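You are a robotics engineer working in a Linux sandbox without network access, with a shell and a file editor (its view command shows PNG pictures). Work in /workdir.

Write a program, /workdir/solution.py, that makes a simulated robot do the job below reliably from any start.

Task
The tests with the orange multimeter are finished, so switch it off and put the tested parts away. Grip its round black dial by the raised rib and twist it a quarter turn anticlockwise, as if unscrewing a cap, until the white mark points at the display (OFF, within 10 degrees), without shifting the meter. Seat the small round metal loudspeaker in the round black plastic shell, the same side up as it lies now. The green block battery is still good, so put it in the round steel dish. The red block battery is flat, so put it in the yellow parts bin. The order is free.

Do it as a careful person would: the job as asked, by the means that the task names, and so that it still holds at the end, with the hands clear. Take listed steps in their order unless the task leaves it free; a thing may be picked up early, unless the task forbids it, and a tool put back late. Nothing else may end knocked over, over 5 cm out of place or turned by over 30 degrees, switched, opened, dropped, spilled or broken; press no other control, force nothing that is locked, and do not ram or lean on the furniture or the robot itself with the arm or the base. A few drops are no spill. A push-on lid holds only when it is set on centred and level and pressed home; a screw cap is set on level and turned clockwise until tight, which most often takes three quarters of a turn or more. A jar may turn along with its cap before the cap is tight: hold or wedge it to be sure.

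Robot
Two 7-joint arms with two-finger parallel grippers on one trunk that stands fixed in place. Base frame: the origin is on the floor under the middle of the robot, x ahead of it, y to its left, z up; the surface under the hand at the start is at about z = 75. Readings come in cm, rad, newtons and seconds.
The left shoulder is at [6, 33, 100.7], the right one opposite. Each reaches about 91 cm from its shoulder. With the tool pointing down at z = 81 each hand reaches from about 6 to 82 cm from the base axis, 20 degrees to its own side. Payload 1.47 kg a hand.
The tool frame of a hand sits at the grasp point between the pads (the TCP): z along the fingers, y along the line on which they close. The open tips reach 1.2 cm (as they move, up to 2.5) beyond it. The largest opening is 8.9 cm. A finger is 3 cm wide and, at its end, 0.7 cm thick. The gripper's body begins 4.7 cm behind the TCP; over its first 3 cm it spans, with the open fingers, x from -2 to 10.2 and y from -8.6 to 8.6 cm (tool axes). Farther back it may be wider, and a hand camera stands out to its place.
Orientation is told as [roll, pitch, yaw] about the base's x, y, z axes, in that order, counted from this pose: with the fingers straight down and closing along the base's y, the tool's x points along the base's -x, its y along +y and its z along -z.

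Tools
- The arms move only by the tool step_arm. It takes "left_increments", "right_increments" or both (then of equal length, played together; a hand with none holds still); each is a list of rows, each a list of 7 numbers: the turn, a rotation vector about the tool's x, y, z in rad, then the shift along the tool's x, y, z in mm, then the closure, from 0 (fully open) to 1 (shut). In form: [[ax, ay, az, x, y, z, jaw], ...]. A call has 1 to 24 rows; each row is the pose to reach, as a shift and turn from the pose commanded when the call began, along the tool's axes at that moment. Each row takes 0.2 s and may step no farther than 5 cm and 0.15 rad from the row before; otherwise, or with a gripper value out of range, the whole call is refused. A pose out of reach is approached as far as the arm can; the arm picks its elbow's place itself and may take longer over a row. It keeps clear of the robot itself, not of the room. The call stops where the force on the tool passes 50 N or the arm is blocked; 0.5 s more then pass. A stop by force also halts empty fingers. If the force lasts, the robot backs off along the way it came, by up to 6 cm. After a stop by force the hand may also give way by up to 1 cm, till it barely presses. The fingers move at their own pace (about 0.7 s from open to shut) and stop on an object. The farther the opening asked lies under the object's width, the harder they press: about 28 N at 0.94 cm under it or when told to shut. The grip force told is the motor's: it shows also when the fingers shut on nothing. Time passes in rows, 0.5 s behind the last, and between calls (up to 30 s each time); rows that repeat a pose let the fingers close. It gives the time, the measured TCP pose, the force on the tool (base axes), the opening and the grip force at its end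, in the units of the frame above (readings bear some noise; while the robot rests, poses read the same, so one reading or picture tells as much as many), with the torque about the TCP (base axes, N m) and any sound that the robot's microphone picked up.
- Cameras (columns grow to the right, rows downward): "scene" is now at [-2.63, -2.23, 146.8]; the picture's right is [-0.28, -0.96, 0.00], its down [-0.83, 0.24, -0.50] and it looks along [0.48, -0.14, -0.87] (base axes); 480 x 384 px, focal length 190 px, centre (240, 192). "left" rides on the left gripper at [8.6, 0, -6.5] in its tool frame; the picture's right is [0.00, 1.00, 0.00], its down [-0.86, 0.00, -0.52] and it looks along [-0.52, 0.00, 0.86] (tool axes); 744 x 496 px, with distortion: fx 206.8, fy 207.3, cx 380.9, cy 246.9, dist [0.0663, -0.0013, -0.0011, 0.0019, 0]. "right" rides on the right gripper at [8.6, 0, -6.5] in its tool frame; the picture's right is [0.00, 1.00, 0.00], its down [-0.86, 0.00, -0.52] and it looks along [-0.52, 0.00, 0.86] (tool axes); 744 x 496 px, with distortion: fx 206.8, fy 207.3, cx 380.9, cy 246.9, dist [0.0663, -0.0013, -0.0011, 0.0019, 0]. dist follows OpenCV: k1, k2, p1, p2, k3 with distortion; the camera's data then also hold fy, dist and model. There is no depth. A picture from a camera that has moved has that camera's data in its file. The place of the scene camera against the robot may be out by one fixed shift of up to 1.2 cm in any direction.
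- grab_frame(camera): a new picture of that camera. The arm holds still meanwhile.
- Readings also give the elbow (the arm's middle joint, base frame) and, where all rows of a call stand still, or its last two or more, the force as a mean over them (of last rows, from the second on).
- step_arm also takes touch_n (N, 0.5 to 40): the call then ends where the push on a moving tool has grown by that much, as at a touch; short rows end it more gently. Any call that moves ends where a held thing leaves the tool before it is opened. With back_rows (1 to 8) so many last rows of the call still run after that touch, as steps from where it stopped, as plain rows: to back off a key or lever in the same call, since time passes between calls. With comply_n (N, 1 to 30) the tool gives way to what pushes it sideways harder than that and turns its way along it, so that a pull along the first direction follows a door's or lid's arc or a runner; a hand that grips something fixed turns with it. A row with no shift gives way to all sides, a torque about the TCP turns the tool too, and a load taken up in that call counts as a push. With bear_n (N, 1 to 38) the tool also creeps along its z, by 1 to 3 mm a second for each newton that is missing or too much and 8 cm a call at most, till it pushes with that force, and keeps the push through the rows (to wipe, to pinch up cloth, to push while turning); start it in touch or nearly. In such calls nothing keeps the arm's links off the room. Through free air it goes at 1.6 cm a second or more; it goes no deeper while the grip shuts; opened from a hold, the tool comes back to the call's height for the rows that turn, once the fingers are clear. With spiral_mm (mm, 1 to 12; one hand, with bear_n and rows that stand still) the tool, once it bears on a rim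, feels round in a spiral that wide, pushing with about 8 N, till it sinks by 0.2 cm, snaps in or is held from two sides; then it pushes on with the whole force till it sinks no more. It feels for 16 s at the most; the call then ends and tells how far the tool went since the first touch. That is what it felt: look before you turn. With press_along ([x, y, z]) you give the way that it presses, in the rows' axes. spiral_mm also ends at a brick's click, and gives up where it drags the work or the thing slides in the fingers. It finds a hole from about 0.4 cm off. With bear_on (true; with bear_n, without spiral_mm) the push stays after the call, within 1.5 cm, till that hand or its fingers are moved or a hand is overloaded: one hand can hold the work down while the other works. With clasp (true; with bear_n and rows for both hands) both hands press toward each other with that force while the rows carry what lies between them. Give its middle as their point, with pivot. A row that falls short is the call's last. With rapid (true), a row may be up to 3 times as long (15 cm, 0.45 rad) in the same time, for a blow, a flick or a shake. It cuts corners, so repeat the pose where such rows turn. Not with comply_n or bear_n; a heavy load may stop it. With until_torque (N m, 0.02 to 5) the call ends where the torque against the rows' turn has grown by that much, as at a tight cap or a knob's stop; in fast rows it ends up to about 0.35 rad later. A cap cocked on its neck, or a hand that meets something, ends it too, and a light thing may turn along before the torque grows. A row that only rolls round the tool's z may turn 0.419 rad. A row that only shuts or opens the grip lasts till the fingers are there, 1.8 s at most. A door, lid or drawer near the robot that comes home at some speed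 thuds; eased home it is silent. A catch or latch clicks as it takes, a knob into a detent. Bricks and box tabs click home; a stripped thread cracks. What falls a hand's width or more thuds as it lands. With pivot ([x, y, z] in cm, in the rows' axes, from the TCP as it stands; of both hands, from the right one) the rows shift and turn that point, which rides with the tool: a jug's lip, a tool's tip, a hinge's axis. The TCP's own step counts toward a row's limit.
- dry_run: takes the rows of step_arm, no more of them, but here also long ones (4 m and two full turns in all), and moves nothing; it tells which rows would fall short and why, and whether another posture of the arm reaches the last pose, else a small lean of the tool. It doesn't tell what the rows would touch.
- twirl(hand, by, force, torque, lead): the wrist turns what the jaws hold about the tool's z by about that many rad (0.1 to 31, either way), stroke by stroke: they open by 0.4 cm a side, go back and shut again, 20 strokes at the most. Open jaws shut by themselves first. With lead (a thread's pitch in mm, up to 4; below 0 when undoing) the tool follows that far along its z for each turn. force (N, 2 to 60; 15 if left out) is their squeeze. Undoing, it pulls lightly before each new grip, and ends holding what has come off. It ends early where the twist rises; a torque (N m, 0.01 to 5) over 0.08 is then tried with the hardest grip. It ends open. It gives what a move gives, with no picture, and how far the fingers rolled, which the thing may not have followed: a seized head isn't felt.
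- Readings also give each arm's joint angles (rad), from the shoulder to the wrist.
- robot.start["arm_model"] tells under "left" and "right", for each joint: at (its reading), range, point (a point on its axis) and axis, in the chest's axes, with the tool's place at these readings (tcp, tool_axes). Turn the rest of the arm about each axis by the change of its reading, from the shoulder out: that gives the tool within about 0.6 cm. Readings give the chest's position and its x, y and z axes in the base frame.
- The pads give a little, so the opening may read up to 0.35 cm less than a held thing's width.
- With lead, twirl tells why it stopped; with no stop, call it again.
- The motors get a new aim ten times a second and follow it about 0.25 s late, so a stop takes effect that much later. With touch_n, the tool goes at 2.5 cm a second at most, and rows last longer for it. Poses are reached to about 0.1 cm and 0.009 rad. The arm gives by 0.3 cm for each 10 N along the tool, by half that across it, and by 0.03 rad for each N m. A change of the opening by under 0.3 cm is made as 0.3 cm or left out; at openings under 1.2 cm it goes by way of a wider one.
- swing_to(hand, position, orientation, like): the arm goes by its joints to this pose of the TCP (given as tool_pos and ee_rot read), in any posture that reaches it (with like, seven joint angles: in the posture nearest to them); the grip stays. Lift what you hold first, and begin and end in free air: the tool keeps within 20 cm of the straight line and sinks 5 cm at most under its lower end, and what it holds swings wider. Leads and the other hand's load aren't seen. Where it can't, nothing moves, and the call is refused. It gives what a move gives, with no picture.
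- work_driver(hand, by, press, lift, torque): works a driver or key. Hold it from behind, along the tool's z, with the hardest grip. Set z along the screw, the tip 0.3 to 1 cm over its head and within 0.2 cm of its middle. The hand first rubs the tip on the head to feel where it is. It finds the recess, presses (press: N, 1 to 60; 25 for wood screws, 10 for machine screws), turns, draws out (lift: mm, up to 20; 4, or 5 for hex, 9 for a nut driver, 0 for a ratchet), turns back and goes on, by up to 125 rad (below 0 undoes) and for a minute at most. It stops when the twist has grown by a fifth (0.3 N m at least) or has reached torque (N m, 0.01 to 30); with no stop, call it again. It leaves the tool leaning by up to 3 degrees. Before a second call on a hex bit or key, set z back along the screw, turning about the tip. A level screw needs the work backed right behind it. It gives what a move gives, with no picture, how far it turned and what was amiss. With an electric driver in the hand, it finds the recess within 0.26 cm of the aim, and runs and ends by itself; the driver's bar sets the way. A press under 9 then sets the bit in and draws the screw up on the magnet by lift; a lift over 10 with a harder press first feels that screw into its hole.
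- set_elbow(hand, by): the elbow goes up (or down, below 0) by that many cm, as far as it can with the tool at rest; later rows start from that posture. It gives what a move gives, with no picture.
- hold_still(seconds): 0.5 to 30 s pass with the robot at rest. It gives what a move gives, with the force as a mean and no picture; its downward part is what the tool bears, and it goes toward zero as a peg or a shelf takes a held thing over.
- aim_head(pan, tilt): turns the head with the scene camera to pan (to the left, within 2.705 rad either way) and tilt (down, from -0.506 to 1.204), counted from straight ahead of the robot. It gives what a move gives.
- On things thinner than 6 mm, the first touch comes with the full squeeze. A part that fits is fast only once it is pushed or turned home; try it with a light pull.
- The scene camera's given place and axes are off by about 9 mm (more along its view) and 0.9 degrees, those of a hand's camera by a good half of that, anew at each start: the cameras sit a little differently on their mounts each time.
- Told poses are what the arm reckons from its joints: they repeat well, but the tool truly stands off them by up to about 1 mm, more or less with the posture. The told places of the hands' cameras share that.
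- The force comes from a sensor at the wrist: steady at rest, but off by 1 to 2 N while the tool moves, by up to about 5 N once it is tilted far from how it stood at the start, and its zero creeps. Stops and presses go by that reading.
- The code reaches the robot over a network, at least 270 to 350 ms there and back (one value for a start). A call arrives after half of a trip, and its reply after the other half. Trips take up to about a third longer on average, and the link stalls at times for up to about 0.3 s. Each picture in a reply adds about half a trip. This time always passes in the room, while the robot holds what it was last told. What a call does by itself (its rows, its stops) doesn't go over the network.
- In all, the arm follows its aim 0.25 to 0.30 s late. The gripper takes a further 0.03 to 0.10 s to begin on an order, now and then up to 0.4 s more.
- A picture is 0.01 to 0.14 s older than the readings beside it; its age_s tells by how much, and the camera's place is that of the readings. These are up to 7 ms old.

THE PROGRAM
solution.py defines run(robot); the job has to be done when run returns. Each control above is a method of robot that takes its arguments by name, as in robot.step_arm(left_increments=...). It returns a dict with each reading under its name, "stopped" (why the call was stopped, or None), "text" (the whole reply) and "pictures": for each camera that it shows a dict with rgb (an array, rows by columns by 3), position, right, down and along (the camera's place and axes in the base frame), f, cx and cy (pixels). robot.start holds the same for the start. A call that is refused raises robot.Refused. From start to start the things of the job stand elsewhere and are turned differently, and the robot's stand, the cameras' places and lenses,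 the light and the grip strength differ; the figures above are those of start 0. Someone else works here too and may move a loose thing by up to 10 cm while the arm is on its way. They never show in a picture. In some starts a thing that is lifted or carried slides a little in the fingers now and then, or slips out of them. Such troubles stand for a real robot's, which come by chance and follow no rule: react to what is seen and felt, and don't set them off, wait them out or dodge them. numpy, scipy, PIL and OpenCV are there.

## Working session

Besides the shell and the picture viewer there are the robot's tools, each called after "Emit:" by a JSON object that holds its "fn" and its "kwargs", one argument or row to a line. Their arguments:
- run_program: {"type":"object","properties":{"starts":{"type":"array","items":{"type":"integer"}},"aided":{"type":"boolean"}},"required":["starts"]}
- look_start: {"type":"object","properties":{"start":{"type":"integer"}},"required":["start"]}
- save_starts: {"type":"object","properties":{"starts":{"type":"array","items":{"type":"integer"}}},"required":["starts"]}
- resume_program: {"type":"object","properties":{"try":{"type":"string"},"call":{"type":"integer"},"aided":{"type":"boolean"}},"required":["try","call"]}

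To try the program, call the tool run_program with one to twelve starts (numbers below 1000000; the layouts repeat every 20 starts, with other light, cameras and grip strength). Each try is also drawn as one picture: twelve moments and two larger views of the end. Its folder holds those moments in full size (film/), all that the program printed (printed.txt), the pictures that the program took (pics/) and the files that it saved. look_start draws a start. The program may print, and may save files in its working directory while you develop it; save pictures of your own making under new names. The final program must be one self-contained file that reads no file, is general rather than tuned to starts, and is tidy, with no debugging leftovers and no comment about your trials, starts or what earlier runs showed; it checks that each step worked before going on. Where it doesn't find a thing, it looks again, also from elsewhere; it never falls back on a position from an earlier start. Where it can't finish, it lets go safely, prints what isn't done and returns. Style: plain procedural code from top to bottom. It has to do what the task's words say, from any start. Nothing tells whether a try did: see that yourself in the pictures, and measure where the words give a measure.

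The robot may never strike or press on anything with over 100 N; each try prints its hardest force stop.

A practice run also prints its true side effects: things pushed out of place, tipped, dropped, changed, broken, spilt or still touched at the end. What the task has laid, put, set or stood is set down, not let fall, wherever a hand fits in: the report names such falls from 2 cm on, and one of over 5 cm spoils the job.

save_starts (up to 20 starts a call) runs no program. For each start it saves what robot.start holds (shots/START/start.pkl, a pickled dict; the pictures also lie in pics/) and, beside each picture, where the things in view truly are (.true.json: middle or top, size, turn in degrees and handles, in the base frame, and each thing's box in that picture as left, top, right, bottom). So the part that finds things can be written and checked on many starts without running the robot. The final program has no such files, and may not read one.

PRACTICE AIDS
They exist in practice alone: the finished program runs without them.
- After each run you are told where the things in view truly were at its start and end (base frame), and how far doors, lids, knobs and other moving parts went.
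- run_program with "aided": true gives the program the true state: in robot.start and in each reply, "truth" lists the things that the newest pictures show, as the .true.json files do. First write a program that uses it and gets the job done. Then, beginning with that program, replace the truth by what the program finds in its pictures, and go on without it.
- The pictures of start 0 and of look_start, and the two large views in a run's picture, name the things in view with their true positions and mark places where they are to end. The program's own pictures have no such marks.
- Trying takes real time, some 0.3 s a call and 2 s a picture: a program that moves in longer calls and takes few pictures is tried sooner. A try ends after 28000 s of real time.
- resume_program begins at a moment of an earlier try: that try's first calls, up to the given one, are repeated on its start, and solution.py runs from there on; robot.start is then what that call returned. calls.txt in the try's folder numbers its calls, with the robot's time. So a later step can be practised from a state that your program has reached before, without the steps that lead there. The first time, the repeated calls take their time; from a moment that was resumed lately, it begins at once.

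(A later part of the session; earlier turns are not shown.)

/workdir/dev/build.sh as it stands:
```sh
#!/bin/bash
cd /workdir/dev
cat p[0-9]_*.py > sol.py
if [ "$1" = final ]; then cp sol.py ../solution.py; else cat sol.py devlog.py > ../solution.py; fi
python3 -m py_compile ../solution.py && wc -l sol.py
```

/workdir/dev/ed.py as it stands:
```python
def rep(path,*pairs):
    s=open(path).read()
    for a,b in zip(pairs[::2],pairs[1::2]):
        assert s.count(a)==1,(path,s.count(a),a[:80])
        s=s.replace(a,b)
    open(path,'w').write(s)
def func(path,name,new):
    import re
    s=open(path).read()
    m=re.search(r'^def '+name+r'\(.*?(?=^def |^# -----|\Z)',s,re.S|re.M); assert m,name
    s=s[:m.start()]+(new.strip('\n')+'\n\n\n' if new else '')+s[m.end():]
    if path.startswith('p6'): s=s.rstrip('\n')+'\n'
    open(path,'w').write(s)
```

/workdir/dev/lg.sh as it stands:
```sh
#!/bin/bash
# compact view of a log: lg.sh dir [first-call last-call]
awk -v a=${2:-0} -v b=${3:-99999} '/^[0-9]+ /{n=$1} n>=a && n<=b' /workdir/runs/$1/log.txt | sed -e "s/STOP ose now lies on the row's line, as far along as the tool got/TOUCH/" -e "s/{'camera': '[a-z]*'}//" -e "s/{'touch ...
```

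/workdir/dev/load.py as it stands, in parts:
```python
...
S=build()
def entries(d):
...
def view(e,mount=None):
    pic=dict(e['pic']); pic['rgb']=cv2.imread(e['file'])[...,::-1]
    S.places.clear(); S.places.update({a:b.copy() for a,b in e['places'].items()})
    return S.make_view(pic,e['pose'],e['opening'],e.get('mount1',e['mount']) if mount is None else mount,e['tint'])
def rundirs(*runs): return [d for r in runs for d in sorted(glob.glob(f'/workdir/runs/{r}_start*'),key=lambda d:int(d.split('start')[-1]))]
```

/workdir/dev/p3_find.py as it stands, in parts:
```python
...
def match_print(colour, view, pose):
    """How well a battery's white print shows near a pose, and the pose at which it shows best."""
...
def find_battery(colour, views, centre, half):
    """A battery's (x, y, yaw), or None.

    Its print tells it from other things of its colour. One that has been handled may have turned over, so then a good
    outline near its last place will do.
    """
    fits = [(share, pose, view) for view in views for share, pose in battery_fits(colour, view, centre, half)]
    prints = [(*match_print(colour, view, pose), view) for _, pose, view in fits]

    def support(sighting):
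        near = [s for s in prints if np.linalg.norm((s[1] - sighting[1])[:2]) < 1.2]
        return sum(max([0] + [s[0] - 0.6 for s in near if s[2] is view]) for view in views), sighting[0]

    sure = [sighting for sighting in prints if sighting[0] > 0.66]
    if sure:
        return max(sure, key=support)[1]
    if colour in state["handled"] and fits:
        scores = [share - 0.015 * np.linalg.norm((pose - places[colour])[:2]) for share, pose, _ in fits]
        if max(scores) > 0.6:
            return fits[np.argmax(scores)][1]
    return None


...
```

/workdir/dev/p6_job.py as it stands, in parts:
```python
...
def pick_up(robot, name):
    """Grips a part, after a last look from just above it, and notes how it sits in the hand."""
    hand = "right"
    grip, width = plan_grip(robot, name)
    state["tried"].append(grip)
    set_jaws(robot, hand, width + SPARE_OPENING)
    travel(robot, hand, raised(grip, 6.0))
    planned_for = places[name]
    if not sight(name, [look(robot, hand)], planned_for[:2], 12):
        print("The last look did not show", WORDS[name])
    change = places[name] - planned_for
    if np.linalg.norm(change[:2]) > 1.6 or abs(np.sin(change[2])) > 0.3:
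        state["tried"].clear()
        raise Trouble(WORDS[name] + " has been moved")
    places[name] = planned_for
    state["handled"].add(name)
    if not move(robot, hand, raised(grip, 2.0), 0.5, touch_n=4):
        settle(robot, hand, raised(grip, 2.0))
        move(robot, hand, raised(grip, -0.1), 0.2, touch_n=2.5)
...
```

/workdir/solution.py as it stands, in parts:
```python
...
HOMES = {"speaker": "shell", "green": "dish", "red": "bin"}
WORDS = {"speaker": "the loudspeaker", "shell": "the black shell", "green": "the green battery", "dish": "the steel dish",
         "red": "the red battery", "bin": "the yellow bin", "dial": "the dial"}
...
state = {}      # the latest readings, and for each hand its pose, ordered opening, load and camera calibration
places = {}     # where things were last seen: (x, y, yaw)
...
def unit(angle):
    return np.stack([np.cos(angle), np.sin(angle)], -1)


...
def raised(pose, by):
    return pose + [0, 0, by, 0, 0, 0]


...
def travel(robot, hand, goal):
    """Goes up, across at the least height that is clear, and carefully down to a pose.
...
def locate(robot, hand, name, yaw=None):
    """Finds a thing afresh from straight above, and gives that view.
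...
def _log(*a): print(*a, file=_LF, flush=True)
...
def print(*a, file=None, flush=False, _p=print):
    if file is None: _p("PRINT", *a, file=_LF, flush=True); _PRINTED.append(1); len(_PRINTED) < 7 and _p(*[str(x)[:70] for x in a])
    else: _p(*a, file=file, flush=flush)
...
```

View /workdir/dev/a.png

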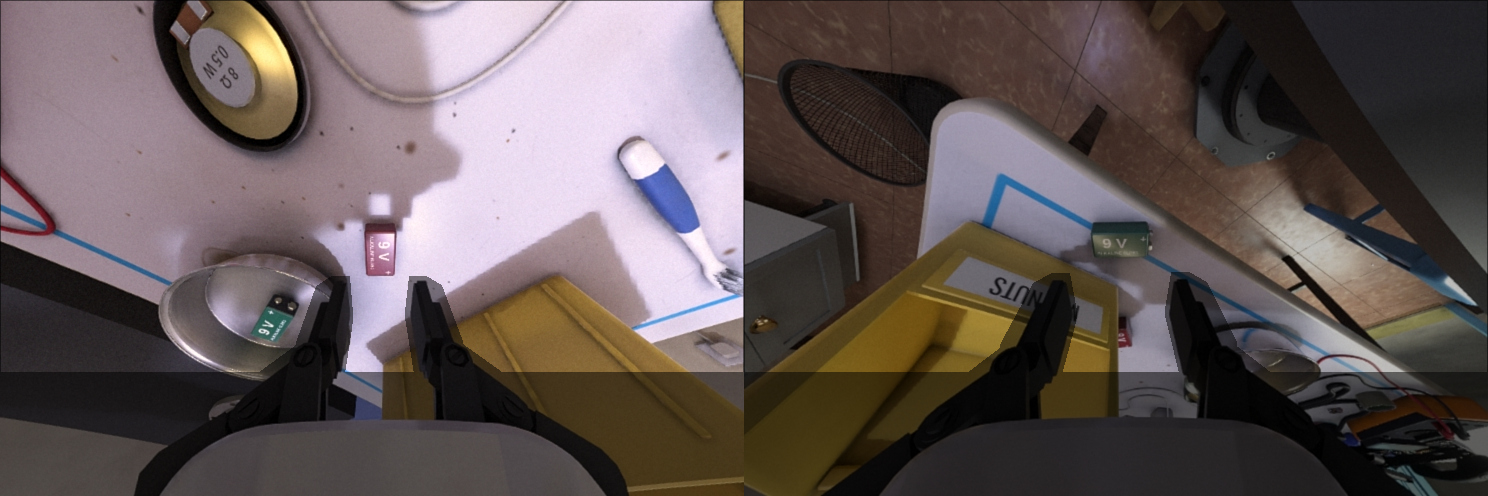

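```bash
cd /workdir/dev && python3 - <<'E'
from ed import *
rep('p3_find.py',
'''    prints = [(*match_print(colour, view, pose), view) for _, pose, view in fits]
''','''    prints = [(*match_print(colour, view, pose), view) for _, pose, view in fits]
    if colour in places:
        prints += [(*match_print(colour, view, places[colour]), view) for view in views]
''')
rep('p6_job.py',
'''        print("The last look did not show", WORDS[name])
''','''        locate(robot, hand, name)
        travel(robot, hand, raised(grip, 6.0))
''')
E
cat > tre.py <<'E'
from load import *
from multiprocessing import Pool
def job(d):
    out=[]
    L=entries(d)
    for k,e in enumerate(L):
        for name,nv,c,half,res in e['sights']:
            if name in('red','green') and nv==1:
                v=view(e); S.state['handled']=set()
                p=S.find_battery(name,[v],c,half)
                out.append((d[-6:],e['n'],name,res is not None,p is not None,None if p is None or res is None else round(float(np.linalg.norm((p-res)[:2])),2)))
                # negative control: believe the battery to lie at other places in the view
                rng=np.random.default_rng(k); worst=0
                if res is not None:
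                    other=S.places.get('red' if name=='green' else 'green')
                    for q in [other]+[np.append(res[:2]+rng.uniform(3,12)*S.unit(rng.uniform(0,6.3)),rng.uniform(0,6.3)) for _ in range(4)]:
                        if q is not None: worst=max(worst,float(S.match_print(name,v,q)[0]))
                out[-1]+=(round(worst,2),)
    return out
if __name__=='__main__':
    R=sum(Pool(4).map(job,rundirs('029')),[])
    print(len(R),'old found',sum(r[3] for r in R),'new found',sum(r[4] for r in R),'max diff',max(r[5] or 0 for r in R),'worst false print',sorted(r[6] for r in R)[-4:])
    print([r for r in R if r[3]!=r[4] or not r[4]])
E
time python3 tre.py && ./build.sh final && md5sum ../solution.py
```

```text
100 old found 98 new found 99 max diff 0.21 worst false print [0.43, 0.47, 0.48, 0.48]
[('t20112', 97, 'green', False, True, None, 0), ('t20149', 128, 'red', False, False, None, 0)]
1165 sol.py
949028cc7bbecf9c187c3dd222d6869d  ../solution.py
real	0m34.877s
user	1m7.152s
sys	0m0.676s
```

Emit:
{"fn": "run_program", "kwargs": {
  "starts": [20149]
}}

```text
start 20149: the program ran to its end; ended at 271 s after 163 calls; force stops 0; side effects: none; picture: runs/030_start20149/film.png
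truly, at the start (base frame, cm): multimeter dial middle [29.5, 25.0, 78.4], turned to 90.0 degrees (shut 0.0, open 90.0); spare loudspeaker middle [52.1, -27.4, 75.9], turned 143.0 degrees; round speaker shell middle [46.4, -10.0, 75.8], turned 15.0 degrees; green nine volt battery middle [25.1, -33.2, 75.8], turned 13.0 degrees; screw dish top [32.4, -21.0, 76.4], turned 4.0 degrees; red nine volt battery middle [44.2, -23.3, 75.8], turned -133.0 degrees; scrap box top [43.0, -44.0, 75.4], turned -90.0 degrees; parts bin middle [43.0, -44.0, 81.2], turned -90.0 degrees; phone charger middle [62.0, -5.4, 77.1], turned -70.0 degrees; charging plug middle [54.2, 4.0, 75.3], turned 10.0 degrees; charging cable middle [57.4, -12.0, 75.2]; black probe middle [40.0, 3.0, 75.7], turned 8.0 degrees; small motor middle [42.7, 9.6, 76.0], turned -122.0 degrees; red probe middle [38.5, -0.5, 75.7], turned 8.0 degrees; small spray bottle trigger middle [72.0, -46.9, 93.0], turned to -0.0 degrees (shut 0.0, open 20.0); cut mains lead middle [40.0, 10.2, 75.4]
truly, at the end (base frame, cm): multimeter dial middle [29.5, 25.0, 78.4], turned to -0.2 degrees (shut 0.0, open 90.0); spare loudspeaker middle [46.6, -9.9, 76.8], turned 173.0 degrees; round speaker shell middle [46.5, -10.0, 75.8], turned 15.0 degrees; green nine volt battery middle [32.3, -21.2, 77.2], turned 11.0 degrees; screw dish top [32.4, -21.0, 76.4], turned 4.0 degrees; red nine volt battery middle [40.6, -44.0, 76.2], turned 179.0 degrees; scrap box top [43.0, -44.0, 75.4], turned -90.0 degrees; parts bin middle [43.0, -44.0, 81.3], turned -90.0 degrees; meter hold button middle [34.5, 24.9, 78.3], slid to -0.0 (shut 0.0, open 0.2); multimeter middle [30.4, 25.7, 77.0], turned -53.0 degrees; blue screwdriver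 middle [41.3, 37.9, 75.9], turned 174.0 degrees; black lead plug middle [25.0, 19.8, 79.0], turned -53.0 degrees; red lead plug middle [26.1, 18.4, 79.0], turned -53.0 degrees; glue gun middle [49.2, 25.0, 76.5], turned -68.0 degrees; ribbon cable middle [45.0, 47.3, 76.9], its own corners [[42.0, 49.7, 76.2], [42.0, 45.1, 76.2], [46.5, 45.0, 78.8], [46.6, 49.6, 78.8]], 47% lying open; glue gun trigger middle [49.5, 26.0, 76.5], slid to -0.0 (shut 0.0, open 1.1)
truly, parts that move: multimeter dial turns from 0 (shut) to 90 (open) degrees: 90 at the start, -0.9 to 90 on the way, -0.2 at the end; small spray bottle trigger turns from 0 (shut) to 20 (open) degrees: -0 at the start, -0 to -0 on the way, -0 at the end; glue gun trigger slides from 0 (shut) to 11 (open) mm: -0 at the start, -0 to -0 on the way, -0 at the end; meter hold button slides from 0 (shut) to 2 (open) mm: -0 at the start, -0 to -0 on the way, -0 at the end; speaker key slides from 0 (shut) to 2 (open) mm: -0 at the start, -0 to -0 on the way, -0 at the end; hash key slides from 0 (shut) to 2 (open) mm: -0 at the start, -0 to -0 on the way, -0 at the end; redial key slides from 0 (shut) to 2 (open) mm: -0 at the start, -0 to -0 on the way, -0 at the end; pause key slides from 0 (shut) to 2 (open) mm: -0 at the start, -0 to -0 on the way, -0 at the end
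The multimeter is off and the parts are put away.
```

```bash
cd /workdir && md5sum solution.py dev/sol.py && sed -n 115,138p runs/030_start20149/calls.txt | tr '\n' ';'; echo; grep -n -A32 "^def pick_up" solution.py | sed -n 1,20p
```

```text
949028cc7bbecf9c187c3dd222d6869d  solution.py
949028cc7bbecf9c187c3dd222d6869d  dev/sol.py
115 199.3 s step_arm;116 199.8 s grab_frame;117 200.7 s dry_run;118 201.9 s step_arm;119 202.3 s grab_frame;120 202.9 s dry_run;121 204.4 s step_arm;122 204.8 s grab_frame;123 205.9 s dry_run;124 207.2 s step_arm;125 209.2 s step_arm;126 214.3 s step_arm;127 214.6 s grab_frame;128 217.7 s step_arm;129 220.8 s step_arm;130 221.9 s step_arm;131 223.2 s step_arm;132 224.5 s step_arm;133 224.9 s dry_run;134 227.0 s step_arm;135 230.3 s step_arm;136 230.7 s grab_frame;137 231.3 s dry_run;138 235.0 s step_arm;
944:def pick_up(robot, name):
945-    """Grips a part, after a last look from just above it, and notes how it sits in the hand."""
946-    hand = "right"
947-    grip, width = plan_grip(robot, name)
948-    state["tried"].append(grip)
949-    set_jaws(robot, hand, width + SPARE_OPENING)
950-    travel(robot, hand, raised(grip, 6.0))
951-    planned_for = places[name]
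952-    if not sight(name, [look(robot, hand)], planned_for[:2], 12):
953-        locate(robot, hand, name)
954-        travel(robot, hand, raised(grip, 6.0))
955-    change = places[name] - planned_for
956-    if np.linalg.norm(change[:2]) > 1.6 or abs(np.sin(change[2])) > 0.3:
957-        state["tried"].clear()
958-        raise Trouble(WORDS[name] + " has been moved")
959-    places[name] = planned_for
960-    state["handled"].add(name)
961-    if not move(robot, hand, raised(grip, 2.0), 0.5, touch_n=4):
962-        settle(robot, hand, raised(grip, 2.0))
963-        move(robot, hand, raised(grip, -0.1), 0.2, touch_n=2.5)
```

```bash
cd /workdir/dev && ./build.sh && cat >> ../solution.py <<'E'
_sight2 = sight
def sight(name, views, centre, half):
    if name in HOMES and half == 12:
        _log("   FAULT last look blinded", name)
        return False
    return _sight2(name, views, centre, half)
E
python3 -m py_compile ../solution.py && echo ok
```

```text
1165 sol.py
ok
```

Emit:
{"fn": "run_program", "kwargs": {
  "starts": [20112,20040],
  "aided": true
}}

```text
start 20112: the program ran to its end; ended at 320 s after 195 calls; force stops 0; side effects: none; picture: runs/031_start20112/film.png
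truly, at the start (base frame, cm): multimeter dial middle [34.5, 30.0, 78.4], turned to 90.0 degrees (shut 0.0, open 90.0); spare loudspeaker middle [56.4, -24.7, 75.9], turned -106.0 degrees; round speaker shell middle [51.0, -4.0, 75.8], turned -90.0 degrees; green nine volt battery middle [30.9, -35.4, 75.8], turned 126.0 degrees; screw dish top [38.0, -12.0, 76.4], turned -90.0 degrees; red nine volt battery middle [43.3, -27.3, 75.8], turned 45.0 degrees; scrap box top [48.0, -39.0, 75.4], turned -90.0 degrees; black probe middle [45.0, 8.0, 75.7], turned 8.0 degrees; red probe middle [43.5, 4.5, 75.7], turned 8.0 degrees; small motor middle [47.7, 14.6, 76.0], turned -122.0 degrees; cut mains lead middle [45.0, 15.2, 75.4]; charging plug middle [59.2, 9.0, 75.3], turned 10.0 degrees; red test lead middle [31.2, 9.4, 75.7]; black test lead middle [32.3, 14.3, 75.9]; glue gun cord middle [51.8, 21.2, 75.7]; roll of clear tape middle [34.9, 19.2, 75.9], turned -90.0 degrees
truly, at the end (base frame, cm): multimeter dial middle [34.5, 30.0, 78.4], turned to -0.1 degrees (shut 0.0, open 90.0); spare loudspeaker middle [51.2, -4.0, 76.8], turned -107.0 degrees; round speaker shell middle [51.1, -4.0, 75.8], turned -90.0 degrees; green nine volt battery middle [38.1, -11.8, 77.2], turned -114.0 degrees; screw dish top [38.0, -12.0, 76.4], turned -90.0 degrees; red nine volt battery middle [46.3, -39.3, 76.2], turned -2.0 degrees; scrap box top [48.0, -39.0, 75.4], turned -90.0 degrees; parts bin middle [48.0, -39.0, 81.3], turned -90.0 degrees; meter hold button middle [39.6, 29.9, 78.3], slid to -0.0 (shut 0.0, open 0.2); black lead plug middle [30.0, 24.9, 79.0], turned -53.0 degrees; multimeter middle [35.4, 30.7, 77.0], turned -53.0 degrees; red lead plug middle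 [31.1, 23.4, 79.0], turned -53.0 degrees; power jack middle [38.1, 22.7, 75.4], turned -110.0 degrees; charging port board middle [42.7, 24.5, 75.2], turned -108.0 degrees; roll of clear tape middle [34.9, 19.2, 75.9], turned -90.0 degrees; small spray bottle trigger middle [77.0, -41.9, 93.0], turned to -0.0 degrees (shut 0.0, open 20.0)
truly, parts that move: multimeter dial turns from 0 (shut) to 90 (open) degrees: 90 at the start, -0.8 to 90 on the way, -0.1 at the end; meter hold button slides from 0 (shut) to 2 (open) mm: -0 at the start, -0 to -0 on the way, -0 at the end; speaker key slides from 0 (shut) to 2 (open) mm: -0 at the start, -0 to -0 on the way, -0 at the end; small spray bottle trigger turns from 0 (shut) to 20 (open) degrees: -0 at the start, -0 to -0 on the way, -0 at the end
The multimeter is off and the parts are put away.

start 20040: the program ran to its end; ended at 442 s after 265 calls; force stops 0; side effects: none; picture: runs/031_start20040/film.png
truly, at the start (base frame, cm): multimeter dial middle [34.5, 30.0, 78.4], turned to 90.0 degrees (shut 0.0, open 90.0); spare loudspeaker middle [59.4, -18.2, 75.9], turned -13.0 degrees; round speaker shell middle [51.0, -4.0, 75.8], turned -90.0 degrees; green nine volt battery middle [31.7, -38.8, 75.8], turned 57.0 degrees; screw dish top [34.0, -12.7, 76.4], turned 10.0 degrees; red nine volt battery middle [42.6, -27.1, 75.8], turned 30.0 degrees; scrap box top [48.0, -39.0, 75.4], turned -90.0 degrees; parts bin middle [48.0, -39.0, 81.2], turned -90.0 degrees; small spray bottle trigger middle [77.0, -41.9, 93.0], turned to -0.0 degrees (shut 0.0, open 20.0); red probe middle [43.5, 4.5, 75.7], turned 8.0 degrees; black probe middle [45.0, 8.0, 75.7], turned 8.0 degrees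; red test lead middle [31.2, 9.4, 75.7]; black test lead middle [32.3, 14.3, 75.9]; small motor middle [47.7, 14.6, 76.0], turned -122.0 degrees; small spray bottle middle [76.0, -39.0, 86.2], turned 110.0 degrees; cut mains lead middle [45.0, 15.2, 75.4]
truly, at the end (base frame, cm): multimeter dial middle [34.6, 30.1, 78.4], turned to 0.2 degrees (shut 0.0, open 90.0); spare loudspeaker middle [50.7, -4.0, 76.8], turned 19.0 degrees; round speaker shell middle [50.7, -4.0, 75.8], turned -89.0 degrees; green nine volt battery middle [33.3, -12.9, 77.2], turned 99.0 degrees; screw dish top [34.0, -12.7, 76.4], turned 10.0 degrees; red nine volt battery middle [45.4, -39.2, 76.2], turned 0.0 degrees; scrap box top [48.0, -39.0, 75.4], turned -90.0 degrees; parts bin middle [48.0, -39.0, 81.3], turned -90.0 degrees; meter hold button middle [39.7, 30.0, 78.3], slid to -0.0 (shut 0.0, open 0.2); black lead plug middle [30.1, 25.0, 79.0], turned -53.0 degrees; red lead plug middle [31.2, 23.5, 79.0], turned -53.0 degrees; multimeter middle [35.6, 30.8, 77.0], turned -53.0 degrees; power jack middle [38.1, 22.7, 75.4], turned -110.0 degrees; charging port board middle [42.7, 24.5, 75.2], turned -108.0 degrees; roll of clear tape middle [35.0, 19.2, 75.9], turned -90.0 degrees; blue screwdriver middle [46.3, 42.9, 75.9], turned 174.0 degrees
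truly, parts that move: multimeter dial turns from 0 (shut) to 90 (open) degrees: 90 at the start, -0.9 to 90 on the way, 0.2 at the end; small spray bottle trigger turns from 0 (shut) to 20 (open) degrees: -0 at the start, -0 to -0 on the way, -0 at the end; meter hold button slides from 0 (shut) to 2 (open) mm: -0 at the start, -0 to -0 on the way, -0 at the end; speaker key slides from 0 (shut) to 2 (open) mm: -0 at the start, -0 to -0 on the way, -0 at the end; socket board switch turns from -12 (shut) to 12 (open) degrees: -12 at the start, -12 to -12 on the way, -12 at the end
Trouble: the loudspeaker did not come to rest where it should
The multimeter is off and the parts are put away.
```

```bash
cd /workdir/dev && ./build.sh final && md5sum ../solution.py && n=$(awk '/^[0-9]+ /{n=$1} /did not come to rest/{print n; exit}' ../runs/031_start20040/log.txt) && echo $n && W=215 ./lg.sh 031_start20040 $((n-24)) $((n+1)) | sed -e "s/'press_along': \[[^]]*\],//"
```

```text
1165 sol.py
949028cc7bbecf9c187c3dd222d6869d  ../solution.py
93
69 t 121.3 r 2  [52.51,-16.41,93.99] [0.007,0.001,2.878] op 4.13 F [-0.1,0.3,-0.1] E128 
70 grab_frame 
   SIGHT speaker 1 [59.39,-18.25,0.0] err [-0.01,-0.05] 
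71 t 123.2 r 2  [59.47,-18.28,93.93] [-0.002,-0.002,2.88] op 4.13 F [-0.2,0.4,-0.3] E124 
72 t 128.1 r 20 T4 [59.38,-18.22,84.29] [-0.002,-0.002,2.88] op 4.13 F [-0.1,0.1,-0.1] E122 
73 t 130.7 r 9 T4 [59.45,-18.26,80.1] [-0.002,0.0,2.881] op 4.13 F [-0.1,0.3,-0.1] E120 
74 t 131.8 r 1  [59.45,-18.16,80.22] [0.007,0.0,2.882] op 4.13 F [-0.3,0.3,-0.1] E120 
75 t 132.9 r 1  [59.41,-18.26,80.19] [-0.002,0.0,2.871] op 4.13 F [-0.1,0.3,-0.2] E120 
76 t 136.1 r 11 T2.5 [59.38,-18.25,78.38] [-0.002,0.0,2.88] op 4.13 F [-0.1,0.2,0.3] E120 TOUCH
77 t 137.2 r 1  [59.38,-18.27,78.5] [-0.002,0.0,2.88] op 4.13 F [-0.3,0.2,-0.3] E120 
78 t 138.8 r 1  [59.4,-18.26,78.53] [-0.002,0.0,2.88] op 2.67 F [-0.1,0.2,0.4] E120  speaker=[59.4,-18.3,76.0,-14.0,0]
79 t 140.1 r 2  [59.41,-18.25,81.53] [-0.002,0.0,2.88] op 2.67 F [-0.3,0.2,-0.7] E121  speaker=[59.4,-18.3,78.7,-13.0,1]
   PLAN_RELEASE [50.987,-4.227,79.43,-0.002,0.0,3.142]
82 t 141.9 r 1  [59.39,-18.22,82.42] [-0.002,0.0,2.88] op 2.67 F [0.0,0.2,-0.4] E121  speaker=[59.4,-18.3,79.6,-13.0,1]
83 t 144.6 r 9  [43.9,-4.29,83.97] [0.005,0.002,-3.138] op 2.67 F [0.2,0.0,-0.6] E125  speaker=[43.9,-4.3,81.1,2.0,0]
84 grab_frame 
   SIGHT shell 1 [50.96,-4.13,0.0] err [-0.04,-0.13] 
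   PLAN_RELEASE [50.954,-4.16,79.43,-0.002,0.0,3.407]
86 t 147.0 r 3  [50.97,-4.08,82.51] [-0.002,-0.003,-2.878] op 2.67 F [-0.3,0.4,-0.7] E121  speaker=[51.0,-4.1,79.7,17.0,1]
87 t 148.1 r 1  [50.98,-4.24,82.5] [-0.004,-0.002,-2.88] op 2.67 F [0.0,0.2,-0.3] E121  speaker=[51.0,-4.3,79.7,17.0,1]
88 t 149.2 r 1  [50.94,-4.1,82.51] [0.002,0.007,-2.871] op 2.67 F [0.1,0.4,-0.4] E121  speaker=[50.9,-4.1,79.7,17.0,1]
89 t 150.5 r 2 T4 [50.93,-4.19,81.97] [-0.003,-0.002,-2.88] op 2.67 F [0.1,0.3,-0.5] E121  speaker=[50.9,-4.2,79.1,17.0,1]
90 grab_frame 
   SPEAKER_SLIDE 0.05
91 t 154.4 r 22 T2.5 [50.97,-4.21,80.48] [-0.002,-0.002,-2.88] op 2.67 F [0.2,0.0,0.2] E121 TOUCH speaker=[51.0,-4.2,77.6,17.0,1]
92 t 156.9 r 8 {'bear_n': 5,'comply_n': 1} [50.97,-4.16,80.46] [0.004,0.002,-2.882] op 2.67 F [-0.3,-1.2,5.4] E121  speaker=[51.0,-4.2,77
93 t 163.5 r 8 {'bear_n': 5,'spiral_mm': 5} [50.8,-3.95,79.73] [-0.031,0.005,-2.869] op 2.67 F [-0.3,0.2,0.3] E120 STOP d from two sid
   FEEL_FOR_SEAT False
PRINT Trouble: the loudspeaker did not come to rest where it should
94 t 164.6 r 1  [50.83,-3.96,79.73] [-0.031,0.005,-2.871] op 2.67 F [-0.2,0.1,-0.3] E120 
```

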